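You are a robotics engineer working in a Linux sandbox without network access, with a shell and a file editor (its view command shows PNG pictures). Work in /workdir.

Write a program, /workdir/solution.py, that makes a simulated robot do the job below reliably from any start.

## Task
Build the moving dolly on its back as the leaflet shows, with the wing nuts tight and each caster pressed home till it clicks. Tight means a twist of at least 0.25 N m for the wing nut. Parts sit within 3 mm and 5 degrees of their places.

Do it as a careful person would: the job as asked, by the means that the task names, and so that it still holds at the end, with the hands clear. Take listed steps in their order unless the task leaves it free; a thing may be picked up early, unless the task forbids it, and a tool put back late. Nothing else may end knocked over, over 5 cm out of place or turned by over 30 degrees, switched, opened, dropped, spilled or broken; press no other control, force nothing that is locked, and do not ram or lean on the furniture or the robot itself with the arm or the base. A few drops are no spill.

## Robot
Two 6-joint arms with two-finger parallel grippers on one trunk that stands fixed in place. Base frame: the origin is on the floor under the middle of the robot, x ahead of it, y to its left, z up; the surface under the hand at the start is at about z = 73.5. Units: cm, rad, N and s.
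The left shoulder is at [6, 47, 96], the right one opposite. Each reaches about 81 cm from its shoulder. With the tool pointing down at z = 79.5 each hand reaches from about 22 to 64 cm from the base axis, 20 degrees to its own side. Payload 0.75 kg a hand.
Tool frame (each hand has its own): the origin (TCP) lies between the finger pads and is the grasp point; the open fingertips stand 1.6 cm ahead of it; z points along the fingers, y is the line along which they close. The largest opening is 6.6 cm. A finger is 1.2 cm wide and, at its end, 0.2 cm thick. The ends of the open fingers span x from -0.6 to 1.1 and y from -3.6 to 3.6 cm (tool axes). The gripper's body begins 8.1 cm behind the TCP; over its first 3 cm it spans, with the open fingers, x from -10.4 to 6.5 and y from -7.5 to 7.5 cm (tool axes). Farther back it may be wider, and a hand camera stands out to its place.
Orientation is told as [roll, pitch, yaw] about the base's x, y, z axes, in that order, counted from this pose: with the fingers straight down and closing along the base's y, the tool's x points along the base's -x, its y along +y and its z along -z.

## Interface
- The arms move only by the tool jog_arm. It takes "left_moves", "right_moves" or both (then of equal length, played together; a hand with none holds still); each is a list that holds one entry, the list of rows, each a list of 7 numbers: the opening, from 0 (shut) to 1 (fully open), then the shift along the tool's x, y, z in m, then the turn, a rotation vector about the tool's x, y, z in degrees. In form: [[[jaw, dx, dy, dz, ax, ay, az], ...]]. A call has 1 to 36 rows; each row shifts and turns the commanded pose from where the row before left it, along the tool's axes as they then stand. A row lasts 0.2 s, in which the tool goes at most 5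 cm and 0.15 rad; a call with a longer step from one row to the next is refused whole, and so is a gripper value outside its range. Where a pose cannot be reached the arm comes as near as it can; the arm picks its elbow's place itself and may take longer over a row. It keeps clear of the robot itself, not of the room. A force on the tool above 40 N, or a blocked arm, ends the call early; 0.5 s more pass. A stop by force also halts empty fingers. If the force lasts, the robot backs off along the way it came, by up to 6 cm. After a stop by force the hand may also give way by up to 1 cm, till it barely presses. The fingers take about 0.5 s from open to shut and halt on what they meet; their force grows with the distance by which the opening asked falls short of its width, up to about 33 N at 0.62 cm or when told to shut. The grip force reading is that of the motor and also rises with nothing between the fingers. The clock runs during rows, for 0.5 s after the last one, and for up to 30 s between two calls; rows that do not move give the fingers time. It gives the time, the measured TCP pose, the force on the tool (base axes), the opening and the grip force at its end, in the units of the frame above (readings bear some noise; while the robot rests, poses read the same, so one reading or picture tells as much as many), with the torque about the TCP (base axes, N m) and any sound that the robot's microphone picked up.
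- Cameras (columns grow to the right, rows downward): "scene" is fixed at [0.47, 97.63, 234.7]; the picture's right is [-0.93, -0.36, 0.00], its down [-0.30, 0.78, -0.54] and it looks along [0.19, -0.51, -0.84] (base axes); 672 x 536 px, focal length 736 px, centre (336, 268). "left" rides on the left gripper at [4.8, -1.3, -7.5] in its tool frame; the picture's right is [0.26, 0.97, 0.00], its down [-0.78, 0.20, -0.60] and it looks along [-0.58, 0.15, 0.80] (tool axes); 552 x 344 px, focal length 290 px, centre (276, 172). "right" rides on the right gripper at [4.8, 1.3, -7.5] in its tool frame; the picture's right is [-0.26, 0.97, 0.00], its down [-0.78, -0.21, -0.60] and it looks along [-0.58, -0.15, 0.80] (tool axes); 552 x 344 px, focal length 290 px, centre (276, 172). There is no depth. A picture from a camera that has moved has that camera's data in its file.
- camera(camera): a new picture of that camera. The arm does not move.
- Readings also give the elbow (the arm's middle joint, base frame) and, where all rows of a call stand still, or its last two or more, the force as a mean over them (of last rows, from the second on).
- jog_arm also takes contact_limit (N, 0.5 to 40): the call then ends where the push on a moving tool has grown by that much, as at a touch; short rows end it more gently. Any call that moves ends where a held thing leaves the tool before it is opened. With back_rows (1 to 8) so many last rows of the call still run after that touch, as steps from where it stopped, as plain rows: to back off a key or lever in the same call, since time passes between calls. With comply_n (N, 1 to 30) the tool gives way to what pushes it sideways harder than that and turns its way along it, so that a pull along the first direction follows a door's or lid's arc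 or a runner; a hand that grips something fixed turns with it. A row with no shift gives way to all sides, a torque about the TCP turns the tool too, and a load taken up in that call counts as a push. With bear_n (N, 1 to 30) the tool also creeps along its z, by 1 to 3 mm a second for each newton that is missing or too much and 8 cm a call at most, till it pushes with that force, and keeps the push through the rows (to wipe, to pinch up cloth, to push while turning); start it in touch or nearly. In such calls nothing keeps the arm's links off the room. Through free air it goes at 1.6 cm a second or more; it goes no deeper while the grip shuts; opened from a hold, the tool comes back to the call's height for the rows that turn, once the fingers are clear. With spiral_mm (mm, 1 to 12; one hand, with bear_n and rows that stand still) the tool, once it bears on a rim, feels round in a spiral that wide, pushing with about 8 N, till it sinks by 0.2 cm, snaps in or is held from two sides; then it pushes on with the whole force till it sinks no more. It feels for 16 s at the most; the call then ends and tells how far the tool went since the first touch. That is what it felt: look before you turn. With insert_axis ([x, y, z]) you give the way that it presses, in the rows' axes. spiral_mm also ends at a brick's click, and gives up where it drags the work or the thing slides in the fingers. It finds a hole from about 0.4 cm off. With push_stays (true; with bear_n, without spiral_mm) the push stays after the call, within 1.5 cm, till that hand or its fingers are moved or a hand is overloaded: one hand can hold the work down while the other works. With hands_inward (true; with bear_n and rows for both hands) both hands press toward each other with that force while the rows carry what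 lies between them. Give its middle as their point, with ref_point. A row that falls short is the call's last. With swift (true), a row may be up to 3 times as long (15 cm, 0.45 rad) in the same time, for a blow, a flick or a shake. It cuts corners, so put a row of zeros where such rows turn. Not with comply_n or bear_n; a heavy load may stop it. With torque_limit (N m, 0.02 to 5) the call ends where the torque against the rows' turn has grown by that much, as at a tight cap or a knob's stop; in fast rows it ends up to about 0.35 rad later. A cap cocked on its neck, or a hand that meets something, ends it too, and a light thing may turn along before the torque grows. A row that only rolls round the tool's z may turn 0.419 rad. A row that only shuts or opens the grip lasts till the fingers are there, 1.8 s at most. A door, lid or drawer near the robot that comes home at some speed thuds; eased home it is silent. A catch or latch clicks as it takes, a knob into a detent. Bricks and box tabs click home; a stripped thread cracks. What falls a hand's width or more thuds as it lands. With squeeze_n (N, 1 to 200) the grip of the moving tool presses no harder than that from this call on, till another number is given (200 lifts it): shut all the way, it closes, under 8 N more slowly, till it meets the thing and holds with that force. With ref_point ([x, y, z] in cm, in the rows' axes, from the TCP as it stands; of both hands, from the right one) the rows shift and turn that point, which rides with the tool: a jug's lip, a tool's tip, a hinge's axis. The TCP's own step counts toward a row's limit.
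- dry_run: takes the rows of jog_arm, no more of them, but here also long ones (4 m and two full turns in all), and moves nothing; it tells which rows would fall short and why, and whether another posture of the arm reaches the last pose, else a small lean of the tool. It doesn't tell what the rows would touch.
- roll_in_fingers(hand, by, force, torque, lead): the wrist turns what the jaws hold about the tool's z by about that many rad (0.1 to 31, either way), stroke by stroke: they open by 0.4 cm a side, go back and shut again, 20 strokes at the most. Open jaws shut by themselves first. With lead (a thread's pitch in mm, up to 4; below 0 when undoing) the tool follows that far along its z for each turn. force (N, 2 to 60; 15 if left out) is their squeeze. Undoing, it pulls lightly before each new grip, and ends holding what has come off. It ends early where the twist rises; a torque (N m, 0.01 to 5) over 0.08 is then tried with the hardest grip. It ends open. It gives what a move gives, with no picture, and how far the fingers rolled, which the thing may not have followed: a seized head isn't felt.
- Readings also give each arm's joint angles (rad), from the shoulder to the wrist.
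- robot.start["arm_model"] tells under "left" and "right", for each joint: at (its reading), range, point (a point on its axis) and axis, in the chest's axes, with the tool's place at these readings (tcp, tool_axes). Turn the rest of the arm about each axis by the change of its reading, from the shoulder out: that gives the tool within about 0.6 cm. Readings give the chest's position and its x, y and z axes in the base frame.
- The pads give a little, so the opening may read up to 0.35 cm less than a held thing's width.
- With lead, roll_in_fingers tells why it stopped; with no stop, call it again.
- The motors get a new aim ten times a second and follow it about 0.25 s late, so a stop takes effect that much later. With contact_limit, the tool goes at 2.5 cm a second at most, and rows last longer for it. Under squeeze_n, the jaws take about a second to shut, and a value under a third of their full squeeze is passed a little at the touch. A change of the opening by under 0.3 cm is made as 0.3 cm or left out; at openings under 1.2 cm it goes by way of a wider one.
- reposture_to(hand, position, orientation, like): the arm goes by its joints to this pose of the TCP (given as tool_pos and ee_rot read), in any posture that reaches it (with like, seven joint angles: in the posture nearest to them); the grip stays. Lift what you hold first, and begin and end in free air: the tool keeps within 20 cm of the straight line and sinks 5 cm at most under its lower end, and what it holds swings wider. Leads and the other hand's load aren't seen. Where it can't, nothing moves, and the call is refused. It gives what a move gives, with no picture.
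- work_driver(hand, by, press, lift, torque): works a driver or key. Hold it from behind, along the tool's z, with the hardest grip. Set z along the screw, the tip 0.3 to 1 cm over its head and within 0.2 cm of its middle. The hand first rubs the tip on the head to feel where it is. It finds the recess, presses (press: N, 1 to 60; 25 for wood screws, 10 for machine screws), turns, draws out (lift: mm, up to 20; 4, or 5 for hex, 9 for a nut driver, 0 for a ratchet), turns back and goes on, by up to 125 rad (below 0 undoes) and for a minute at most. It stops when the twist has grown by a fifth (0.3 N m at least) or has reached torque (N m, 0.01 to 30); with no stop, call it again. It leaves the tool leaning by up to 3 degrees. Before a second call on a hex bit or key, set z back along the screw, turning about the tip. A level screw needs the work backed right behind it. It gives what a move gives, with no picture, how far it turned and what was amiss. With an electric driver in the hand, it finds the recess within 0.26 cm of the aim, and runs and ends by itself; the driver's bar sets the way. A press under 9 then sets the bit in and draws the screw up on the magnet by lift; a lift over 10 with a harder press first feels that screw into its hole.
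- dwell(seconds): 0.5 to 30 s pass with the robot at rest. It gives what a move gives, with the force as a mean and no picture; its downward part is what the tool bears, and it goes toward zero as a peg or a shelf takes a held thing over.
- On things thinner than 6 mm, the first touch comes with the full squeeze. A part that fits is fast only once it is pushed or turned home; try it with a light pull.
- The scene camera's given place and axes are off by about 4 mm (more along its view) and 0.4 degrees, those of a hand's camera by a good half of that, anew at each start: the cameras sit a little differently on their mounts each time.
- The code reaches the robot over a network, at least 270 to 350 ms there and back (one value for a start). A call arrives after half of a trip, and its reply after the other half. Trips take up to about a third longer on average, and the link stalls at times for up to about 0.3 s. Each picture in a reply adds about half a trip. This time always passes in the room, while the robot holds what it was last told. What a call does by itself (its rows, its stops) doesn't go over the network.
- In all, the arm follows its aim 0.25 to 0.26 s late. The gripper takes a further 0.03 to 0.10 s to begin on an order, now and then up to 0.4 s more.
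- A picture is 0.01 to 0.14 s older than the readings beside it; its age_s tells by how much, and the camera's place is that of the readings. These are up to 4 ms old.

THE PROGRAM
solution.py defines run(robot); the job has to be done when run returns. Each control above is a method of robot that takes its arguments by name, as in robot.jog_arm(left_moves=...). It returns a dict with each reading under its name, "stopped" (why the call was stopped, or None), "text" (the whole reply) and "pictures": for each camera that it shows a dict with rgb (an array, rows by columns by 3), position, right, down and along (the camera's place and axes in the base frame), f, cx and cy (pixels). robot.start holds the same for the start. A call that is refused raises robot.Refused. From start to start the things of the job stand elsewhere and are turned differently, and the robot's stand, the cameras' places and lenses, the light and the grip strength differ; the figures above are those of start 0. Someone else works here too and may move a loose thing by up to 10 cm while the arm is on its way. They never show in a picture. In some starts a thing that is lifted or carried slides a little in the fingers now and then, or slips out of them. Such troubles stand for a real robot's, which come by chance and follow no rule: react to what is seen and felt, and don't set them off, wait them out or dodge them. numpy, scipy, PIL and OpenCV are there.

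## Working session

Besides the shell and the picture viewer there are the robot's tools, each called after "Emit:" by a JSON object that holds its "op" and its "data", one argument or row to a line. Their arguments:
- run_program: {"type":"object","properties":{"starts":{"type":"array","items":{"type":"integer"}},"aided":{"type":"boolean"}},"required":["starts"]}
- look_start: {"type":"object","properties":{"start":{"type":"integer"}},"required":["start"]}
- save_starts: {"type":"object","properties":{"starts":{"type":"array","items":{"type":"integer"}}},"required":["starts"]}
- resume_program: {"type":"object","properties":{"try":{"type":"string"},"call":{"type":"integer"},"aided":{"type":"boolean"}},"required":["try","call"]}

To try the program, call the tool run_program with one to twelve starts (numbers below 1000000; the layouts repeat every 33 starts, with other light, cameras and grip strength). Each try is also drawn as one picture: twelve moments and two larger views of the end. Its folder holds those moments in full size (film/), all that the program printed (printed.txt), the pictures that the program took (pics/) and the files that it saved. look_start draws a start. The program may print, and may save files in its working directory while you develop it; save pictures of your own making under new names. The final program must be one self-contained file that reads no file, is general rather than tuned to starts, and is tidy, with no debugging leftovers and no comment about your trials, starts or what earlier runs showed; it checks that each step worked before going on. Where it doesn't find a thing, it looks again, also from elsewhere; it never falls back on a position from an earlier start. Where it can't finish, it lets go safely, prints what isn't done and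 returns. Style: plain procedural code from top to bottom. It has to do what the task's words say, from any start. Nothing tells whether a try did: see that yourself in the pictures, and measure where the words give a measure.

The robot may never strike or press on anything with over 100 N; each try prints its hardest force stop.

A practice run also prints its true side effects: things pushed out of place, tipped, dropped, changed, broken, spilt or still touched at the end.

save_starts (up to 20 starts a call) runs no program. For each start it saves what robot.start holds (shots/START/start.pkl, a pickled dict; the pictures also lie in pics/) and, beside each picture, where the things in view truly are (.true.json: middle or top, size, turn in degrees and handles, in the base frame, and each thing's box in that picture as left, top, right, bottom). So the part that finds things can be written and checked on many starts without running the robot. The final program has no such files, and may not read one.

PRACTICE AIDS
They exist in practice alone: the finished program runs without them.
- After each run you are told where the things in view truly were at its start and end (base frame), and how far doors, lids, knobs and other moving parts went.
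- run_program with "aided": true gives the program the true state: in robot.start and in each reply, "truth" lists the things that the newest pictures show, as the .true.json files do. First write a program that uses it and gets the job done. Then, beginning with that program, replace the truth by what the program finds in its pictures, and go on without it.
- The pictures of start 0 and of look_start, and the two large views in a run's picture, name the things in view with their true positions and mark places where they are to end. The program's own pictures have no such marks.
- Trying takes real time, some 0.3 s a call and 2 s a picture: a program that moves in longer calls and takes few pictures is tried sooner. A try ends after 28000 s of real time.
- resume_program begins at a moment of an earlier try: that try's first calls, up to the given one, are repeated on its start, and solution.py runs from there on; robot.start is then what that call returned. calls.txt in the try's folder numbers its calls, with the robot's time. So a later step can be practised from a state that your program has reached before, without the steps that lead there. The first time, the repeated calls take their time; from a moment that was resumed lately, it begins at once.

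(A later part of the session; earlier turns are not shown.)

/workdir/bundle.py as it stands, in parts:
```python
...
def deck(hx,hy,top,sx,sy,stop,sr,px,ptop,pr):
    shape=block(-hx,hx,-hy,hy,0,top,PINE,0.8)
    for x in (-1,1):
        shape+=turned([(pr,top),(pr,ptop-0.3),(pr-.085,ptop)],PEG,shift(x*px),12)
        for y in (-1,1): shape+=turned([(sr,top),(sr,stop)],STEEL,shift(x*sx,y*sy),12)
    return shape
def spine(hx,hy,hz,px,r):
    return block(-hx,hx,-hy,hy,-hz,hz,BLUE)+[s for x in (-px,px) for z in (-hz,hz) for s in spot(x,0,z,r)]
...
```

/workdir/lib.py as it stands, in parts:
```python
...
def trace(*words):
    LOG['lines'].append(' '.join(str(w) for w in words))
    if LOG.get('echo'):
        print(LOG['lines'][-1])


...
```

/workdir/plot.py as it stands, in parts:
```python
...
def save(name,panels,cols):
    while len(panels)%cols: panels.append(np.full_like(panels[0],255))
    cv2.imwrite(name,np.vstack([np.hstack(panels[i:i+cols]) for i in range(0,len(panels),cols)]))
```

```bash
cd /workdir && cat > /tmp/meas.py <<'E'
import numpy as np
# deck(x,y,yaw), spine(x,y,yaw), rails, rings, nuts, casters(x,y,yaw): the true end places of run 037
D={
336:((41.3,9.5,-86),(41.3,9.4,-86),[(40.2,26.0,-86),(42.4,-7.1,-86)],[(50.4,26.7),(32.0,-7.9),(29.9,25.3),(52.6,-6.3)],[(44.3,26.3),(46.6,-6.8),(35.9,25.7),(38.2,-7.4)],[(30.7,24.6,-40),(49.7,27.4,139),(31.3,-8.5,-145),(52.0,-7.2,-129)]),
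338:((42.2,-2.1,-90),(42.2,-2.1,90),[(42.3,14.4,90),(42.0,-18.8,90)],[(52.6,14.3),(31.7,-18.7),(52.3,-18.9),(32.0,14.4)],[(46.4,14.5),(38.0,14.5),(46.3,-18.7),(37.9,-18.7)],[(52.3,15.4,106),(51.3,-18.8,180),(30.8,-19.0,-164),(31.1,13.9,-150)]),
341:((43.9,3.4,-86),(43.8,3.5,94),[(42.9,20.0,93),(45.0,-13.2,-86)],[(55.2,-12.5),(34.7,-13.7),(32.7,19.3),(53.1,20.6)],[(40.8,-13.4),(47.0,20.3),(49.1,-12.9),(38.7,19.7)],[(52.5,21.2,137),(33.9,-14.4,-146),(33.4,18.7,-40),(54.3,-12.4,171)]),
344:((41.6,10.6,-91),(41.6,10.7,89),[(41.9,27.2,89),(41.3,-6.0,90)],[(52.1,27.2),(51.6,-6.0),(31.0,-5.9),(31.7,27.2)],[(46.1,27.1),(45.5,-6.1),(37.1,-5.9),(37.7,27.3)],[(30.3,-6.6,-135),(32.5,26.8,-31),(51.6,-7.1,-90),(53.2,26.9,-14)]),
351:((43.5,6.2,-84),(43.5,6.1,-84),[(45.1,-10.4,95),(41.8,22.7,-85)],[(31.4,21.7),(51.9,23.6),(55.4,-9.4),(34.7,-11.3)],[(49.3,-9.9),(46.0,23.1),(37.7,22.3),(40.9,-10.8)],[(54.9,-10.3,-115),(32.3,21.1,-38),(51.3,24.2,140),(35.4,-10.5,52)]),
352:((49.7,1.2,-90),(49.8,1.2,-90),[(49.7,17.8,-90),(49.8,-15.5,90)],[(60.1,17.9),(39.3,17.8),(60.0,-15.5),(39.5,-15.5)],[(53.9,17.8),(45.5,-15.4),(53.9,-15.4),(45.5,17.8)],[(59.8,-16.4,-105),(38.6,-16.0,-150),(38.7,18.4,136),(59.5,18.7,121)]),
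354:((40.2,0.4,-86),(40.2,0.3,-86),[(41.3,-16.2,-87),(39.2,16.9,94)],[(28.9,16.2),(49.6,17.5),(30.9,-16.8),(51.6,-15.5)],[(34.9,16.7),(43.3,17.2),(45.4,-15.9),(37.0,-16.4)],[(48.7,18.2,137),(30.2,-17.3,-146),(50.6,-15.4,168),(28.1,15.7,-146)]),
355:((40.7,4.9,-88),(40.7,4.9,-88),[(41.3,-11.7,92),(40.3,21.4,-88)],[(30.1,21.0),(31.0,-12.0),(50.5,21.6),(51.7,-11.4)],[(44.4,21.6),(36.0,21.3),(45.4,-11.6),(37.0,-11.9)],[(51.1,-12.2,-119),(50.0,22.5,124),(29.0,21.0,-178),(31.5,-12.8,-59)]),
357:((43.1,0.0,-88),(43.1,0.1,92),[(42.6,16.6,92),(43.6,-16.6,92)],[(53.8,-16.2),(52.9,16.9),(33.3,-16.9),(32.2,16.4)],[(46.8,16.7),(39.4,-16.7),(47.8,-16.5),(38.4,16.5)],[(53.8,17.0,2),(31.3,16.5,169),(32.4,-17.5,-147),(53.2,-17.0,-133)]),
358:((42.1,14.9,-101),(42.1,14.8,-101),[(45.2,31.1,-101),(39.0,-1.4,79)],[(55.4,29.2),(49.1,-3.2),(28.8,0.5),(35.1,32.9)],[(49.2,30.4),(43.2,-2.2),(34.9,-0.7),(41.0,32.0)],[(49.2,-4.3,-87),(54.5,29.9,139),(27.9,0.2,-160),(34.1,33.5,154)]),
360:((42.2,0.5,-94),(42.3,0.5,-94),[(41.0,-16.0,86),(43.4,17.1,-94)],[(53.7,16.4),(30.7,-15.3),(33.1,17.8),(51.3,-16.7)],[(39.2,17.4),(45.2,-16.4),(36.8,-15.8),(47.6,16.8)],[(50.3,-17.0,-170),(53.0,17.2,131),(29.8,-15.7,-153),(32.2,18.1,163)]),
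362:((46.6,7.4,-96),(46.6,7.3,84),[(48.3,23.8,85),(45.0,-9.1,-96)],[(34.7,-7.9),(58.5,22.9),(55.2,-10.2),(38.1,24.7)],[(44.1,24.3),(40.9,-8.7),(49.2,-9.5),(52.4,23.5)],[(57.9,23.7,130),(55.1,-11.2,-98),(35.1,-7.1,69),(38.9,24.2,-33)]),
}
for s,(d,sp,ra,ri,nu,ca) in D.items():
    o=np.array(d[:2]); N=np.array(nu)-o
    # the deck's turn is told in whole degrees; the studs (under the nuts) give it more finely
    def loc(P,a):
        c,si=np.cos(a),np.sin(a); return np.asarray(P)@np.array([[c,-si],[si,c]])
    a=min(np.radians(d[2]+np.linspace(-.6,.6,121)),key=lambda a:((abs(loc(N,a))-(16.6,4.2))**2).sum())
    e=lambda P,ref:10*np.linalg.norm(abs(loc(np.array(P)[:,:2]-o,a))-ref,axis=1).max()
    C=[(x-1.05*np.cos(np.radians(w)),y-1.05*np.sin(np.radians(w))) for x,y,w in ca]
    turn=max(abs((w-d[2]+90)%180-90) for w in [sp[2]]+[r[2] for r in ra])
    print(s,'mm off: spine %.1f rails %.1f nuts %.1f rings %.1f caster stems %.1f; turn %d deg'%(e([sp],(0,0)),e(ra,(16.6,0)),e(nu,(16.6,4.2)),e(ri,(16.6,10.3)),e(C,(16.6,10.3)),turn))
E
python3 /tmp/meas.py; grep -n "STUD_X\|BOSS_Y" solution.py | head -4
```

```text
336 mm off: spine 1.0 rails 0.8 nuts 0.9 rings 2.2 caster stems 1.2; turn 0 deg
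338 mm off: spine 0.0 rails 1.8 nuts 0.5 rings 2.3 caster stems 1.3; turn 0 deg
341 mm off: spine 1.4 rails 0.6 nuts 0.8 rings 1.3 caster stems 1.9; turn 1 deg
344 mm off: spine 1.0 rails 0.1 nuts 0.3 rings 2.2 caster stems 1.5; turn 1 deg
351 mm off: spine 1.0 rails 0.9 nuts 0.8 rings 2.6 caster stems 2.1; turn 1 deg
352 mm off: spine 1.0 rails 1.4 nuts 0.0 rings 1.4 caster stems 1.4; turn 0 deg
354 mm off: spine 1.0 rails 0.8 nuts 0.6 rings 2.1 caster stems 1.5; turn 1 deg
355 mm off: spine 0.0 rails 1.4 nuts 0.8 rings 2.7 caster stems 2.1; turn 0 deg
357 mm off: spine 1.0 rails 0.1 nuts 0.3 rings 1.6 caster stems 1.7; turn 0 deg
358 mm off: spine 1.0 rails 1.4 nuts 0.8 rings 2.2 caster stems 1.4; turn 0 deg
360 mm off: spine 1.0 rails 0.6 nuts 0.5 rings 1.0 caster stems 0.9; turn 0 deg
362 mm off: spine 1.0 rails 1.6 nuts 0.8 rings 2.6 caster stems 1.6; turn 1 deg
162:DECK_TOP, STUD_X, STUD_Y, STUD_TOP, PEG_X, PEG_TOP = 1.8, 16.63, 4.2, 5.25, 8.52, 3.06
163:RAIL_TOP, BOSS_Y, BOSS_TOP = 2.8, 10.36, 4.2
220:            shape += turned([(0.33, DECK_TOP), (0.33, STUD_TOP)], STEEL, shift(x * STUD_X, y * STUD_Y), 12)
233:        shape += spot(0, y * STUD_Y, RAIL_TOP, 0.46) + spot(0, y * STUD_Y, 0, 0.46) + spot(0, y * BOSS_Y, 0, 0.53)
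```

```bash
cd /workdir && cat >> /tmp/meas.py <<'E'
print()
allr=[];allc=[]
for s,(d,sp,ra,ri,nu,ca) in D.items():
    N=np.array(nu); o=(N.sum(0)+np.array(d[:2]))/5
    def loc(P,a):
        c,si=np.cos(a),np.sin(a); return np.asarray(P)@np.array([[c,-si],[si,c]])
    a=min(np.radians(d[2]+np.linspace(-.6,.6,121)),key=lambda a:((abs(loc(N-o,a))-(16.63,4.2))**2).sum())
    R=loc(np.array(ri)-o,a); C=loc(np.array([(x-1.05*np.cos(np.radians(w)),y-1.05*np.sin(np.radians(w))) for x,y,w in ca])-o,a)
    key=lambda P:sorted(P.tolist(),key=lambda p:(p[0]>0,p[1]>0))
    R,C=np.array(key(R)),np.array(key(C))
    nom=np.sign(R)*(16.63,10.36)
    print(s,'ring-nominal',(10*(R-nom)).round(1).tolist(),'| stem-nominal',(10*(C-nom)).round(1).tolist())
    allr+=list(10*np.linalg.norm(R-nom,axis=1)); allc+=list(10*np.linalg.norm(R-C,axis=1))
print(np.sort(allr).round(1)); print(np.sort(allc).round(1))
E
python3 /tmp/meas.py | tail -18; sed -n 158,168p solution.py; sed -n 229,268p solution.py; grep -n "PLAY_IN_SEAT" solution.py; sed -n 1461,1469p solution.py; sed -n 1616,1649p solution.py
```

```text
336 ring-nominal [[0.4, 1.3], [0.7, -0.5], [0.5, -0.8], [-1.2, -1.4]] | stem-nominal [[0.6, 1.2], [0.6, 0.5], [0.5, 0.8], [-0.3, -0.9]]
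338 ring-nominal [[1.6, 1.5], [2.0, 0.3], [-0.0, -0.5], [1.4, -1.7]] | stem-nominal [[1.3, 1.6], [1.1, 0.2], [0.1, 0.6], [0.4, -1.2]]
341 ring-nominal [[0.7, 1.9], [0.7, -0.9], [-1.3, 0.9], [-0.3, -0.9]] | stem-nominal [[-0.1, 0.9], [1.9, 0.7], [-0.1, 1.6], [0.5, 0.4]]
344 ring-nominal [[2.2, 1.5], [-1.6, -1.7], [0.6, 0.7], [-2.2, -0.5]] | stem-nominal [[0.8, 0.5], [-1.2, -0.9], [0.2, 1.1], [-1.7, -0.5]]
351 ring-nominal [[-0.0, -1.4], [1.2, -2.7], [-1.0, -0.9], [0.4, -0.3]] | stem-nominal [[-0.4, -0.6], [2.1, -0.8], [-0.6, -0.4], [-0.1, -0.8]]
352 ring-nominal [[0.3, -0.4], [-0.7, 0.4], [0.7, 1.6], [0.7, -0.6]] | stem-nominal [[1.6, 1.2], [0.3, -0.2], [0.5, 1.7], [-0.4, 0.1]]
354 ring-nominal [[1.5, 1.2], [1.6, 1.4], [-0.5, 0.3], [-0.4, 0.5]] | stem-nominal [[0.7, 2.0], [1.7, 0.1], [-1.3, 2.1], [0.8, 0.7]]
355 ring-nominal [[1.8, 2.5], [2.0, -0.6], [-0.7, 1.5], [-0.4, 1.4]] | stem-nominal [[1.4, 2.1], [1.7, 0.3], [-1.7, 1.1], [-1.6, 0.5]]
357 ring-nominal [[-0.9, -0.5], [0.3, -0.6], [-0.3, 0.6], [-1.2, -1.5]] | stem-nominal [[0.2, 0.8], [-0.4, -2.1], [-0.0, 0.4], [-0.8, -0.3]]
358 ring-nominal [[1.9, 2.1], [1.2, 1.2], [-0.7, -0.7], [-1.3, -1.6]] | stem-nominal [[0.6, 1.3], [1.3, 0.2], [-1.4, 0.0], [-0.9, -1.1]]
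360 ring-nominal [[0.3, 0.4], [-0.6, -0.3], [-0.4, 0.3], [-1.3, -0.4]] | stem-nominal [[0.3, 1.4], [-0.6, -0.5], [-1.2, 0.6], [-0.2, -0.0]]
362 ring-nominal [[2.4, 1.9], [0.6, -0.5], [-2.5, -0.5], [0.6, -1.4]] | stem-nominal [[1.7, 1.0], [0.5, 0.2], [-0.7, -0.1], [0.2, -1.0]]
[0.5 0.5 0.5 0.5 0.5 0.6 0.7 0.7 0.7 0.7 0.8 0.8 0.8 0.9 0.9 0.9 0.9 1.
 1.  1.1 1.3 1.3 1.4 1.4 1.5 1.5 1.6 1.7 1.7 1.7 1.9 1.9 1.9 2.  2.  2.
 2.1 2.1 2.2 2.2 2.2 2.3 2.5 2.7 2.8 3.  3.  3.1]
[0.1 0.3 0.3 0.3 0.3 0.5 0.6 0.6 0.6 0.6 0.7 0.8 0.8 0.8 0.9 0.9 0.9 0.9
 0.9 1.  1.  1.  1.1 1.1 1.1 1.1 1.1 1.1 1.2 1.2 1.2 1.2 1.3 1.3 1.3 1.3
 1.5 1.5 1.5 1.6 1.6 1.6 1.7 1.8 1.9 2.  2.  2.2]
                 [-1.1, -.05, -.08], [-.1, 0, 0], [-1.7, .3, .1], [-1.6, 0, 0], [-.5, .15, .25], [0, 0.02, 0.08]])
NO_POINTS = np.zeros((0, 3))
ON_EDGE = rx(PI / 2)

DECK_TOP, STUD_X, STUD_Y, STUD_TOP, PEG_X, PEG_TOP = 1.8, 16.63, 4.2, 5.25, 8.52, 3.06
RAIL_TOP, BOSS_Y, BOSS_TOP = 2.8, 10.36, 4.2
WHEEL, STEM, COLLAR = (1.41, 0, 3.72), 2.82, 0.14
STAND_TOP, STAND_HOLES = 3.4, (-11.15, -3.7, 3.7, 11.15)
LEAFLET_HALF, LEAFLET_HEIGHT, LEAFLET_SLOPE = 21.0, 26.6, 0.545
PLATFORM_X, PLATFORM_Z = 17.5, 83.7

def rail_shape():
    shape = (block(-2.29, 2.29, -1.6, 1.6, 1.66, RAIL_TOP, TEAK) + block(-2.29, 2.29, 1.6, 12.52, 0, RAIL_TOP, TEAK)
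             + block(-2.29, 2.29, -12.52, -1.6, 0, RAIL_TOP, TEAK))
    for y in (-1, 1):
        shape += spot(0, y * STUD_Y, RAIL_TOP, 0.46) + spot(0, y * STUD_Y, 0, 0.46) + spot(0, y * BOSS_Y, 0, 0.53)
        shape += turned([(1.11, RAIL_TOP), (1.11, BOSS_TOP - 0.02)], TEAK, shift(0, y * BOSS_Y))
        shape += spot(0, y * BOSS_Y, BOSS_TOP - 0.01, 1.12, STEEL, 24) + spot(0, y * BOSS_Y, BOSS_TOP, 0.53)
    return shape


def nut_shape():
    shape = turned([(1.22, 0), (1.22, 0.19)], STEEL) + turned([(0.86, 0.19), (0.77, 1.2)], STEEL, n=20)
    wing = np.array([(0.75, 0.1), (2.09, 1.19), (2.12, 2.17), (1.72, 2.52), (1.21, 2.31), (0.69, 1.2)])
    for side in (-1, 1):
        shape += prism(wing * [side, 1], -0.17, 0.17, STEEL, ON_EDGE, 0.25)
    return shape + spot(0, 0, 1.2, 0.43) + spot(0, 0, 0, 0.43)


def ring_shape(n=24):
    wall = [(1.25, 0, -0.7), (2.54, 0, -0.7), (2.8, 0, -0.31), (2.8, 0, 0.31), (2.54, 0, 0.7), (1.25, 0, 0.7)]
    shape = []
    for k in range(n):
        here, there = rz(k * 2 * PI / n), rz((k + 1) * 2 * PI / n)
        shape.append(solid(np.vstack([apply(here, wall), apply(there, wall)]), RED, apply(here, wall),
                           np.tile(here[:3, 1], (len(wall), 1))))
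    return shape


def caster_shape():
    axle = shift(*WHEEL) @ ON_EDGE
    shape = turned([(2.1, -0.95), (2.5, -0.6), (2.5, 0.6), (2.1, 0.95)], TYRE, axle, 40)
    shape += turned([(1.62, -1), (1.62, 1)], HUB, axle, 32)
    shape += turned([(0.34, -STEM), (0.535, 0.29 - STEM), (0.535, 0)], STEEL, n=16)
    shape += turned([(1.7, 0), (1.905, 0.2), (1.905, 0.71), (1.7, 0.91)], STEEL, n=48)
    fork = [(-1.3, 0.91), (1.32, 0.91), (2.21, 3.61), (1.91, 4.41), (0.91, 4.41)]
    for side in (-1, 1):
        shape += prism(fork, side * 1.11, side * 1.3, STEEL, ON_EDGE, 0.3)
    return shape


1638:    freedoms = [([t], t['T'], [PLAY_IN_SEAT[t['kind']]] * 2 + [0.02, 0.001, 0.001, PLAY_IN_SEAT[t['kind']] / 7])
1933:PLAY_IN_SEAT = dict(spine=0.04, rail=0.1, ring=0.1)
def seat_at(kind, seat):
    """Where a seat is now. Rings and casters go by their rail, which has some play on the deck."""
    T = STATE['deck']['T'] @ seat
    if kind in ('ring', 'caster'):
        rail = min((t for t in assembly() if t['kind'] == 'rail'), key=lambda t: apart(t['T'], T))
        T = rail['T'] @ inv(rail['seat']) @ seat
    return T


def fit_assembly(view, deck, slack):
    """Copies of the deck and its wooden and rubber parts, fitted as one from the given pose of the deck."""
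    trials = [dict(t, T=deck if t['seat'] is None else deck @ t['seat'])
              for t in assembly() if t['kind'] not in ('nut', 'caster')]
    pivot = shift(*view['tool'][:2, 3], TABLE_Z + 3)
    fit([view], trials, others_than(*trials), [(trials, pivot, [slack, slack, 0.1, 0.003, 0.003, slack / 25])],
        (int(40 * slack) + 6, 8, 4))
    return trials


def match_of(trials):
    """The share of the edges that are found; with hardly any in view, nothing speaks against the poses."""
    return (sum(t['seen'] * t['match'] for t in trials) + 8) / (sum(t['seen'] for t in trials) + 8)


def refit_assembly(view, slack=0.3, least=0):
    """Fits the assembly as a whole, then each part within its play. False where the view doesn't bear it out."""
    level_assembly()
    tries = [fit_assembly(view, STATE['deck']['T'], slack)]
    if match_of(tries[0]) < 0.6:
        tries.append(fit_assembly(view, STATE['deck']['T'], 1.3))
    trials = max(tries, key=lambda trials: sum(map(merit, trials)))
    freedoms = [([t], t['T'], [PLAY_IN_SEAT[t['kind']]] * 2 + [0.02, 0.001, 0.001, PLAY_IN_SEAT[t['kind']] / 7])
                for t in trials[1:]]
    fit([view], trials, others_than(*trials), freedoms + [(trials, trials[0]['T'], [0.1, 0.1, 0.05, 0.001, 0.001, 0.004])],
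        (7, 4, 2.5))
    if match_of(trials) < 0.6 or sum(t['seen'] for t in trials) < least:
        return False
    move_assembly(trials[0]['T'])
    for thing in assembly():
        thing['T'] = next((t['T'] for t in trials if t['name'] is thing['name']), thing['T'])
    return True
```

```bash
cd /workdir && for s in 338 341 344 355 358 360; do echo "=== $s"; grep -n -B3 -E "^LOST|force on the tool passed" runs/037_start$s/trace.txt | cut -c1-215; done
```

```text
=== 338
817-   r888 [29.90 -24.48 75.52] off[0.01 0.00 0.00] w3.11/0 F[2 0 3] Mz0.10 [1.0 1.0] 
818-nudged [ 0.01 -0.01 -0.07]
819-   r890 [29.89 -24.49 75.46] off[0.03 -0.02 0.00] w0.30/33 F[2 -1 4] Mz0.12 [1.1 1.2] 
820:LOST nut
=== 341
975-slid 1 [0.03, -0.01, 0.02, -0.0, -0.0, 0.0]
976-travel right 83.9 0.18 25
977-   r1029 [27.59 -14.47 84.17] off[-6.93 -17.07 3.96] w0.00/26 F[-0 -0 -2] Mz-0.07 [-0.4 -1.0] stopped in row 13 (right hand): the held thing left the tool
978:LOST nut
--
1605-seat cost 0.1
1606-travel left 84.5 0.34 9
1607-   l1684 [32.04 14.44 83.85] off[-0.28 -4.46 -0.62] w2.86/0 F[-1 -0 0] Mz-0.04 [0.6 0.2] stopped in row 7 (left hand): the held thing left the tool
1608:LOST ring
--
1973-nudged [ 0.07 -0.06  0.06]
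1974-   l1993 [51.76 2.04 77.51] off[-0.06 -0.00 0.00] w4.85/33 F[-7 5 4] Mz-0.07 [1.1 -0.2] 
1975-   l1995 [51.97 2.03 82.24] off[0.19 -0.04 0.12] w4.92/0 F[9 -6 -5] Mz0.16 [-0.6 1.0] 
1976:LOST caster
=== 344
531-seat cost 0.6
532-travel right 83.7 0.57 14
533-   r483 [45.06 -7.49 83.90] off[-0.10 -0.27 0.16] w0.00/26 F[2 3 -0] Mz-0.01 [0.0 0.4] stopped in row 13 (right hand): the held thing left the tool
534:LOST nut
--
767-nudged [ 0.06  0.12 -0.03]
768-   r726 [59.68 -33.39 75.03] off[0.15 0.10 0.20] w3.08/0 F[2 0 3] Mz0.05 [1.0 1.1] 
769-nudged [0.09 0.07 0.07]
770:   r727 [59.70 -33.44 75.10] off[0.02 -0.02 0.08] w1.43/33 F[9 2 6] Mz0.14 [1.3 1.7] stopped in row 1 (right hand): the force on the tool passed its limit at 43 N (the readings are from after the
=== 355
1543-nudged [-0.03 -0.15  0.41]
1544-   l1605 [33.24 -0.02 79.06] off[0.06 -0.26 1.67] w3.27/7 F[-4 5 29] Mz0.00 [3.1 3.2] 
1545-nudged [ 0.06 -0.28  1.68]
1546:   l1606 [33.27 -0.07 79.10] off[0.09 -0.33 1.72] w3.08/1 F[-1 1 6] Mz-0.05 [1.3 1.3] stopped in row 5 (left hand): the force on the tool passed its limit at 50 N (the readings are from after the 
--
2353-lower [-0.009, -0.08, 0.817, 0.015, -0.01, 0.007] 2.0
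2354-   l2429 [30.97 20.78 80.13] off[-0.04 0.08 0.00] w5.38/1 F[-1 4 3] Mz0.01 [1.1 -0.3] 
2355-lower [-0.03, -0.307, 0.007, 0.011, -0.009, 0.005] 0.4
2356:LOST ring
=== 358
406-nudged [ 0.05 -0.02 -0.04]
407-   l378 [41.50 40.21 76.34] off[-0.00 0.00 0.00] w4.56/29 F[6 -2 1] Mz0.02 [0.3 1.3] 
408-   l380 [41.46 40.21 81.15] off[-0.14 0.03 -0.08] w0.00/22 F[1 -0 1] Mz0.03 [1.0 1.1] stopped in row 3 (left hand): the held thing left the tool
409:LOST rail
--
430-nudged [ 0.03 -0.06 -0.1 ]
431-   l396 [41.61 40.23 76.30] off[-0.01 0.00 -0.00] w4.56/29 F[-6 1 4] Mz0.02 [1.1 -1.1] 
432-   l398 [41.79 40.14 81.07] off[0.11 -0.02 -0.02] w0.00/22 F[-0 -0 -1] Mz0.04 [0.8 0.6] stopped in row 4 (left hand): the held thing left the tool
433:LOST rail
--
1642-nudged [ 0.04 -0.13  0.03]
1643-   l1678 [32.72 13.39 77.49] off[0.00 -0.00 0.01] w4.91/29 F[-1 -0 4] Mz0.03 [1.1 0.9] 
1644-   l1680 [32.75 13.37 81.91] off[0.11 -0.02 -0.05] w0.00/23 F[-1 0 -0] Mz0.02 [0.5 0.1] stopped in row 4 (left hand): the held thing left the tool
1645:LOST caster
=== 360
1000-slid 1 [0.07, -0.03, 0.01, -0.0, -0.0, 0.02]
1001-travel right 83.6 0.81 15
1002-   r1080 [28.49 -14.08 83.59] off[-6.51 -17.15 3.90] w0.00/26 F[1 2 0] Mz-0.02 [0.5 0.9] stopped in row 5 (right hand): the held thing left the tool
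1003:LOST nut
--
1029-nudged [ 0.14 -0.03  0.36]
1030-   r1105 [21.77 -26.38 75.34] off[0.16 -0.06 0.34] w5.42/0 F[-5 -14 36] Mz-0.17 [3.2 1.4] 
1031-nudged [ 0.16 -0.03  0.34]
1032:   r1106 [21.74 -26.42 75.34] off[0.08 -0.11 0.32] w5.54/0 F[-1 -3 6] Mz-0.13 [1.3 0.6] stopped in row 1 (right hand): the force on the tool passed its limit at 45 N (the readings are from after the
--
1510-seat cost 0.1
1511-travel left 84.3 0.42 23
1512-   l1575 [33.71 16.60 84.33] off[0.33 -1.67 -0.00] w3.67/0 F[-1 1 -1] Mz0.00 [0.5 -0.1] stopped in row 21 (left hand): the held thing left the tool
1513:LOST ring
--
1603-seat cost 1.7
1604-travel right 89.3 0.02 27
1605-   r1650 [34.15 -42.77 83.74] off[-16.57 -25.74 -5.59] w0.00/26 F[1 1 0] Mz-0.02 [0.6 0.5] stopped in row 9 (right hand): the held thing left the tool
1606:LOST caster
```

```bash
cd /workdir && cat >> /tmp/meas.py <<'E'
print('-----')
from scipy.optimize import least_squares
def loc(P,a):
    c,si=np.cos(a),np.sin(a); return np.asarray(P)@np.array([[c,-si],[si,c]])
rows=[]
for s,(d,sp,ra,ri,nu,ca) in D.items():
    N=np.array(nu); o=(N.sum(0)+np.array(d[:2]))/5
    a=min(np.radians(d[2]+np.linspace(-.6,.6,121)),key=lambda a:((abs(loc(N-o,a))-(16.6,4.2))**2).sum())
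    rows.append((s,loc(N-o,a),loc(np.array(ri)-o,a),loc(np.array(ra)[:,:2]-o,a),np.array([r[2] for r in ra])-np.degrees(a),
      loc(np.array([(x-1.05*np.cos(np.radians(w)),y-1.05*np.sin(np.radians(w))) for x,y,w in ca])-o,a)))
print('nuts',abs(np.vstack([r[1] for r in rows])).mean(0),'rings',abs(np.vstack([r[2] for r in rows])).mean(0),'rails',abs(np.vstack([r[3] for r in rows])).mean(0),'stems',abs(np.vstack([r[5] for r in rows])).mean(0))
nom=np.array([16.6,10.29])
e=np.concatenate([10*np.linalg.norm(abs(r[2])-nom,axis=1) for r in rows]); print('rings from deck',np.sort(e).round(1))
e=np.concatenate([10*np.linalg.norm(abs(r[5])-nom,axis=1) for r in rows]); print('stems from deck',np.sort(e).round(1))
for r in rows:
    print(r[0],'rail off mm',(10*(r[3]-np.sign(r[3])*(16.6,0))).round(1).tolist(),'turn',((r[4]+90)%180-90).round(1))
E
python3 /tmp/meas.py | sed -n '/-----/,$p'; f=$(ls shots/*/pics/*scene.true.json | head -1); head -c 900 $f
```

```text
-----
nuts [16.60229658  4.19630672] rings [16.56741663 10.3029066 ] rails [16.59348349  0.0525203 ] stems [16.57194938 10.29974556]
rings from deck [0.1 0.1 0.2 0.3 0.3 0.4 0.4 0.4 0.4 0.6 0.9 0.9 0.9 0.9 1.  1.  1.  1.1
 1.2 1.2 1.2 1.2 1.3 1.3 1.3 1.3 1.4 1.5 1.5 1.5 1.7 1.7 1.7 1.8 1.9 2.
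 2.  2.  2.1 2.1 2.1 2.1 2.2 2.2 2.4 2.4 2.5 2.5]
stems from deck [0.1 0.2 0.2 0.4 0.4 0.4 0.5 0.5 0.6 0.6 0.6 0.7 0.7 0.7 0.7 0.7 0.8 0.8
 0.9 0.9 0.9 0.9 1.  1.  1.2 1.2 1.2 1.2 1.3 1.3 1.3 1.4 1.4 1.4 1.4 1.5
 1.5 1.5 1.5 1.6 1.6 1.7 1.7 1.7 1.8 1.8 1.8 2.1]
336 rail off mm [[0.3, 0.9], [-0.0, -0.1]] turn [0. 0.]
338 rail off mm [[1.0, 0.9], [1.0, -1.1]] turn [0.2 0.2]
341 rail off mm [[-0.1, 0.5], [0.6, 0.5]] turn [-0.6  0.4]
344 rail off mm [[-0.0, -0.1], [0.0, 0.1]] turn [0.1 1.1]
351 rail off mm [[0.6, -0.1], [-0.1, -0.5]] turn [-0.6 -0.6]
352 rail off mm [[0.0, 0.0], [1.0, 1.0]] turn [0. 0.]
354 rail off mm [[0.4, 0.9], [0.7, 0.8]] turn [-0.6  0.4]
355 rail off mm [[-0.3, 1.0], [0.6, 1.0]] turn [0.3 0.3]
357 rail off mm [[-0.1, -0.1], [0.1, 0.1]] turn [0.3 0.3]
358 rail off mm [[0.8, 1.1], [-0.3, -0.6]] turn [-0.5 -0.5]
360 rail off mm [[-0.6, -0.1], [-0.4, 0.0]] turn [0.1 0.1]
362 rail off mm [[1.2, 0.7], [-0.2, -0.4]] turn [ 0.5 -0.5]
{"time_s": 0.0, "things": [{"name": "dolly deck", "centre": [41.8, -0.2, 76.1], "size": [38.0, 25.0, 5.3], "yaw": -87.0, "tilt": 0, "foot_top_z": [73.5, 78.8], "box": [242, 193, 366, 335]}, {"name": "dolly spine", "centre": [22.9, 0.3, 74.3], "size": [37.6, 3.0, 1.6], "yaw": -89.0, "tilt": 0, "foot_top_z": [73.5, 75.1], "box": [352, 225, 407, 349]}, {"name": "dolly rail", "centre": [39.1, 25.0, 75.7], "size": [4.6, 25.0, 4.4], "yaw": -90.0, "tilt": 0, "foot_top_z": [73.5, 77.9], "box": [234, 317, 337, 371]}, {"name": "dolly rail", "centre": [45.4, 42.1, 75.7], "size": [4.6, 25.0, 4.4], "yaw": -168.0, "tilt": 0, "foot_top_z": [73.5, 77.9], "box": [209, 345, 254, 452]}, {"name": "bumper ring", "centre": [24.1, -34.7, 74.2], "size": [5.6, 5.3, 1.4], "yaw": -90.0, "tilt": 0, "foot_top_z": [73.5, 74.9], "box": [407, 175, 427, 193]}, {"name":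 "bumper ring", "centre": [35.7, -51.7, 74.2], "size
```

```bash
cd /workdir && ls; ls start0/pics; grep -n "inspect\|^down" runs/037_start362/trace.txt | cut -c1-140
```

```text
base.py
build.py
bundle.py
cfit.pkl
cv.py
e1.py
e2.py
e3.py
e4.py
e5.py
lib.py
lint.py
m.png
mock.py
mont.py
old
pics
plot.py
res.py
runs
seatlog.py
shapes.py
shots
solution.py
src
start0
sub.py
sum.sh
t_a.py
t_b.py
t_c.py
t_cfit.py
t_cv.py
t_cv2.py
t_cv3.py
t_d.py
t_e.py
t_f.py
t_far.py
t_fg.py
t_free.py
t_g.py
t_grip.py
t_h.py
t_i.py
t_leaf.py
t_ng.py
t_nut.py
t_p.py
t_plan.py
t_reach.py
t_redis.py
t_rest.py
t_right.py
t_sd.py
t_sfit.py
t_z.py
truth.py
v
vis.py
z.pkl
000_left.json
000_left.png
000_right.json
000_right.png
000_scene.json
000_scene.png
340:down [-0.186, -0.001, 0.139, 0.005, -0.003, -0.002] 0.28
348:inspect [-0.086, -0.008, 0.18, 0.002, 0.0, 0.002] 1.00/118 astray 0.21
349:inspect [-0.245, -0.023, 0.376, 0.007, 0.003, 0.002] 1.00/117 astray 0.52
350:view 52 inspect spine 1.00/117
458:down [0.066, 0.041, 0.958, -0.003, -0.008, 0.0] 1.01
466:inspect [0.059, 0.062, 0.064, -0.001, 0.003, 0.0] 0.91/165 astray 0.13
467:inspect [0.051, 0.195, 0.239, 0.008, 0.008, 0.0] 0.94/164 astray 0.41
468:view 72 inspect rail 0.94/164
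519:down [0.032, 0.091, 0.694, -0.001, 0.007, 0.017] 0.77
527:inspect [-0.017, 0.043, 0.024, -0.003, 0.001, 0.012] 0.87/162 astray 0.18
528:inspect [-0.086, 0.188, 0.215, 0.008, 0.01, 0.015] 0.92/161 astray 0.46
529:view 84 inspect rail 0.92/161
698:inspect [0.047, 0.073, 0.022, -0.003, 0.001, -0.019] 0.90/106 astray 0.10
699:inspect [0.038, 0.074, 0.007, -0.011, 0.011, -0.018] 0.89/107 astray 0.12
700:view 104 inspect nut 0.89/107
841:inspect [0.047, 0.058, 0.032, -0.003, 0.001, -0.009] 0.91/107 astray 0.09
842:inspect [0.05, 0.045, 0.048, -0.012, 0.007, -0.006] 0.90/106 astray 0.12
843:view 122 inspect nut 0.90/106
1016:inspect [-0.031, -0.011, 0.0, -0.001, 0.0, -0.0] 0.88/104 astray 0.03
1017:inspect [-0.039, -0.015, -0.01, -0.009, 0.005, 0.003] 0.88/104 astray 0.04
1018:view 146 inspect nut 0.88/104
1180:inspect [-0.061, -0.054, -0.01, 0.0, -0.001, -0.05] 0.84/102 astray 0.08
1181:inspect [-0.068, -0.051, -0.031, 0.006, -0.005, -0.056] 0.84/103 astray 0.10
1182:view 170 inspect nut 0.84/103
1245:down [0.079, -0.002, 0.341, -0.024, -0.018, 0.005] 0.43
1253:inspect [0.016, -0.007, -0.004, -0.0, 0.0, 0.0] 0.82/59 astray 0.02
1254:inspect [0.112, -0.006, 0.276, -0.029, -0.039, 0.0] 0.87/58 astray 0.43
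1255:view 182 inspect ring 0.87/58
1304:down [-0.088, -0.071, 0.294, -0.034, -0.05, 0.008] 0.48
1312:inspect [-0.031, -0.072, 0.043, -0.0, 0.0, 0.0] 0.82/60 astray 0.09
1313:inspect [-0.025, -0.081, 0.189, -0.05, -0.031, -0.002] 0.91/59 astray 0.36
1314:view 194 inspect ring 0.91/59
1394:down [0.063, 0.042, 0.195, -0.023, -0.014, -0.004] 0.28
1402:inspect [-0.0, 0.032, 0.006, 0.001, 0.001, 0.0] 0.78/59 astray 0.03
1403:inspect [0.026, 0.054, 0.175, -0.02, -0.046, 0.001] 0.92/58 astray 0.32
1404:view 212 inspect ring 0.92/58
1486:down [0.031, 0.11, 0.245, -0.046, 0.008, -0.001] 0.4
1494:inspect [0.009, 0.073, 0.017, 0.0, -0.0, 0.0] 0.82/57 astray 0.08
1495:inspect [0.018, 0.071, 0.126, -0.042, -0.01, 0.001] 0.88/58 astray 0.26
1496:view 230 inspect ring 0.88/58
1551:down [-0.036, 0.065, 0.394, 0.012, -0.001, 0.001] 0.42
1566:inspect [-0.027, 0.002, 0.036, -0.001, 0.003, 0.014] 0.92/158 astray 0.05
1567:inspect [-0.039, 0.001, 0.037, -0.003, 0.008, 0.012] 0.92/160 astray 0.07
1568:view 242 inspect caster 0.92/160
1623:down [0.044, -0.044, 0.26, 0.003, 0.02, -0.01] 0.32
1637:inspect [-0.044, -0.048, 0.084, 0.007, 0.001, -0.003] 0.84/151 astray 0.13
1638:inspect [-0.054, -0.034, 0.08, 0.015, 0.004, 0.0] 0.85/152 astray 0.16
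1639:view 254 inspect caster 0.85/152
1725:down [-0.099, -0.031, 0.355, -0.002, 0.005, 0.0] 0.38
1738:inspect [0.013, -0.02, 0.058, 0.002, 0.005, 0.023] 0.90/156 astray 0.08
1739:inspect [-0.009, -0.02, -0.012, 0.008, 0.014, 0.027] 0.91/154 astray 0.11
1740:view 272 inspect caster 0.91/154
1855:down [-0.082, 0.144, 0.226, -0.001, 0.004, 0.03] 0.29
1867:inspect [0.073, 0.069, 0.034, 0.005, -0.001, -0.002] 0.91/169 astray 0.12
1868:inspect [0.089, 0.075, 0.074, 0.005, -0.007, -0.002] 0.90/170 astray 0.16
1869:view 294 inspect caster 0.90/170
```

```bash
cd /workdir && sed -n 1515,1550p runs/037_start355/trace.txt | cut -c1-170; echo ....; sed -n 1003,1034p runs/037_start360/trace.txt | cut -c1-170; echo ....; sed -n 752,772p runs/037_start344/trace.txt | cut -c1-170
python3 - <<'E'
from PIL import Image
import re
def last_view(s,line):
    L=open(f'/workdir/runs/037_start{s}/trace.txt').read().split('\n')[:line]
    return int([l for l in L if l.startswith('view ')][-1].split()[1])
M=Image.new('RGB',(1656,1032))
for i,(s,l,k) in enumerate([(355,1546,0),(360,1032,0),(344,770,0),(355,1546,1)]):
    n=last_view(s,l)+k
    M.paste(Image.open(f'/workdir/runs/037_start{s}/f{n:03d}.jpg'),((i%2)*828,(i//2)*516))
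M.save('/tmp/stops.png')
E
```

```text
refit caster [ 25.83 -40.78  75.42] by 0.08 share 0.99 match 0.87 seen 140 doubt 0.08 lean 94
refit ring [ 42.58 -49.77  74.19] by 0.08 share 0.92 match 0.95 seen 58 doubt 0.07 lean 0
refit caster [ 29.18 -50.29  75.41] by 0.06 share 1.00 match 0.88 seen 153 doubt 0.08 lean 95
view 231 take_in 
tumbled
rejected nut [ 29.6  -61.4   75.84] score 0.97 match 0.55 seen 42 doubt 0.22 lean 93
travel right 95.1 2.0 31
   r1580 [28.34 -12.64 93.57] off[0.08 -0.05 -0.00] w6.58/0 F[-3 -7 -1] Mz0.00 [1.0 -1.0] 
refit nut [33.16  0.21 75.31] by 0.13 share 1.00 match 0.72 seen 99 doubt 0.09 lean 0
view 232 take_in 
travel right 94.3 2.0 18
   r1586 [59.08 -44.73 94.40] off[0.00 -0.00 -0.00] w6.58/0 F[-12 -1 -1] Mz0.01 [1.1 -0.5] 
refit ring [ 54.04 -28.76  74.2 ] by 0.23 share 0.47 match 0.92 seen 26 doubt 0.11 lean 0
refit ring [ 53.22 -20.91  74.2 ] by 0.19 share 0.23 match 1.00 seen 13 doubt 0.14 lean 0
view 233 take_in 
PLAN nut [33.16  0.21 75.31] left cost 0.6 width 1.6 roll 0.00 lean 0 own 0 None
travel right 101.7 2.0 14
   r1592 [27.19 -52.17 100.02] off[0.12 -0.04 0.02] w6.58/0 F[5 -2 2] Mz0.00 [-1.0 1.1] 
travel left 100.6 2.0 24
   l1597 [32.87 0.05 81.77] off[-0.13 0.01 -0.08] w6.55/0 F[-5 10 0] Mz0.03 [0.9 -1.0] 
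refit nut [33.15  0.18 75.29] by 0.04 share 1.00 match 0.67 seen 107 doubt 0.04 lean 0
view 234 take_in 
view 235 refit nut 0.67/107
moved [-0.    0.   -0.02  0.   -0.    0.  ]
   l1600 [33.15 0.11 80.05] off[-0.04 -0.11 0.09] w3.06/0 F[0 -2 2] Mz-0.02 [1.0 1.1] 
view 236 refit nut 0.70/104
moved [-0.01 -0.03 -0.02  0.   -0.   -0.01]
   l1603 [33.16 0.10 79.09] off[-0.05 -0.16 0.41] w3.08/1 F[0 -2 6] Mz0.02 [1.3 1.4] 
nudged [-0.03 -0.15  0.41]
   l1605 [33.24 -0.02 79.06] off[0.06 -0.26 1.67] w3.27/7 F[-4 5 29] Mz0.00 [3.1 3.2] 
nudged [ 0.06 -0.28  1.68]
   l1606 [33.27 -0.07 79.10] off[0.09 -0.33 1.72] w3.08/1 F[-1 1 6] Mz-0.05 [1.3 1.3] stopped in row 5 (left hand): the force on the tool passed its limit at 50 N (the re
nudged [ 0.09 -0.34  1.72]
   l1608 [33.46 -0.39 78.65] off[0.09 -0.32 0.95] w2.99/0 F[-4 5 4] Mz0.04 [1.2 0.5] 
nudged [ 0.29 -0.67  1.27]
   l1610 [33.42 -0.55 78.51] off[0.16 -0.70 0.68] w3.01/0 F[4 -8 11] Mz-0.01 [1.7 2.2] 
....
LOST nut
   r1082 [28.48 -14.09 83.58] off[0.00 0.00 0.00] w1.00/0 F[2 1 0] Mz0.03 [0.2 0.5] 
   r1083 [29.80 -16.04 87.45] off[-0.06 0.03 -0.00] w1.00/0 F[0 -1 -4] Mz-0.11 [-0.9 -1.1] 
travel right 92.6 2.0 7
   r1086 [23.06 -18.24 92.57] off[0.08 -0.05 -0.00] w6.60/0 F[2 3 -3] Mz-0.03 [-0.9 0.2] 
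refit ring [ 36.5  -25.37  74.19] by 0.08 share 1.00 match 0.99 seen 64 doubt 0.08 lean 0
refit ring [ 27.89 -34.59  74.2 ] by 0.30 share 1.00 match 0.98 seen 59 doubt 0.12 lean 0
refit caster [ 44.94 -25.94  75.48] by 0.39 share 1.00 match 0.87 seen 150 doubt 0.17 lean 94
refit stand [ 43.34 -42.88  73.58] by 0.30 share 0.41 match 1.00 seen 76 doubt 0.15 lean 0
view 152 take_in 
tumbled
found nut [ 19.87 -25.24  74.6 ] score 1.19 match 0.77 seen 50 doubt 0.10 lean 113
PLAN nut [ 19.87 -25.24  74.6 ] right cost 11.9 width 4.2 roll 0.00 lean 27 own 113 (array([24.38, -2.25, 74.32]), np.float64(42.0))
travel right 90.0 0.15 7
   r1097 [23.53 -27.13 79.24] off[0.13 0.27 0.08] w6.60/0 F[1 1 3] Mz0.11 [1.0 1.0] 
refit nut [ 19.84 -25.22  74.61] by 0.04 share 1.00 match 0.70 seen 43 doubt 0.05 lean 112
refit ring [ 27.84 -34.41  74.47] by 0.32 share 0.95 match 0.90 seen 54 doubt 0.05 lean 0
view 153 take_in 
view 154 refit nut 0.64/43
moved [-0.    0.01  0.01 -0.01  0.   -0.01]
   r1100 [22.76 -26.95 77.67] off[0.19 -0.03 0.11] w5.59/0 F[2 1 3] Mz0.09 [0.9 1.2] 
view 155 refit nut 0.61/44
moved [-0.01 -0.32  0.06 -0.02 -0.01 -0.  ]
   r1102 [21.99 -26.56 76.10] off[0.00 0.00 0.00] w5.59/0 F[2 0 3] Mz0.10 [1.0 1.0] 
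nudged [-0.09  0.04 -0.08]
   r1104 [21.74 -26.39 75.36] off[0.16 -0.02 0.37] w5.47/0 F[-0 -8 21] Mz-0.06 [2.2 1.4] 
nudged [ 0.14 -0.03  0.36]
   r1105 [21.77 -26.38 75.34] off[0.16 -0.06 0.34] w5.42/0 F[-5 -14 36] Mz-0.17 [3.2 1.4] 
nudged [ 0.16 -0.03  0.34]
   r1106 [21.74 -26.42 75.34] off[0.08 -0.11 0.32] w5.54/0 F[-1 -3 6] Mz-0.13 [1.3 0.6] stopped in row 1 (right hand): the force on the tool passed its limit at 45 N (the
nudged [ 0.13 -0.06  0.34]
   r1107 [21.75 -26.40 75.34] off[0.15 -0.02 0.34] w5.50/0 F[-6 -8 13] Mz-0.11 [1.7 -1.0] 
....
PLAN nut [ 59.68 -33.34  73.51] right cost 0.5 width 1.6 roll 0.00 lean 0 own 0 None
travel right 88.2 0.24 15
   r718 [59.68 -33.47 80.37] off[0.18 0.05 0.52] w6.58/0 F[2 -0 2] Mz0.04 [1.0 1.1] 
refit nut [ 59.58 -33.37  72.83] by 0.68 share 1.00 match 0.82 seen 64 doubt 0.04 lean 0
refit caster [ 49.38 -47.18  75.24] by 0.36 share 0.91 match 0.90 seen 129 doubt 0.11 lean 96
refit stand [ 40.54 -34.05  73.48] by 0.13 share 0.24 match 0.67 seen 45 doubt 0.07 lean 0
view 112 take_in 
rejected caster [ 68.88 -61.79  75.51] score 0.67 match 0.48 seen 64 doubt 0.50 lean 94
rejected nut [ 68.52 -57.52  73.54] score 1.01 match 0.37 seen 51 doubt 0.24 lean 0
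view 113 refit nut 0.81/64
moved [-0.    0.   -0.01  0.   -0.    0.  ]
   r722 [59.52 -33.46 77.45] off[0.02 -0.04 0.03] w3.08/0 F[-1 -0 3] Mz-0.02 [1.1 1.0] 
view 114 refit nut 0.83/63
moved [-0.03 -0.01  0.01 -0.   -0.   -0.01]
   r724 [59.66 -33.34 76.23] off[-0.04 0.09 0.00] w3.08/0 F[-12 -3 1] Mz-0.02 [0.9 -1.1] 
nudged [ 0.06  0.12 -0.03]
   r726 [59.68 -33.39 75.03] off[0.15 0.10 0.20] w3.08/0 F[2 0 3] Mz0.05 [1.0 1.1] 
nudged [0.09 0.07 0.07]
   r727 [59.70 -33.44 75.10] off[0.02 -0.02 0.08] w1.43/33 F[9 2 6] Mz0.14 [1.3 1.7] stopped in row 1 (right hand): the force on the tool passed its limit at 43 N (the re
   r728 [59.95 -33.39 80.28] off[0.05 0.01 -0.03] w1.43/33 F[1 -0 -4] Mz-0.04 [-1.0 -1.1] 
view 115 grip nut 0.55/45
```

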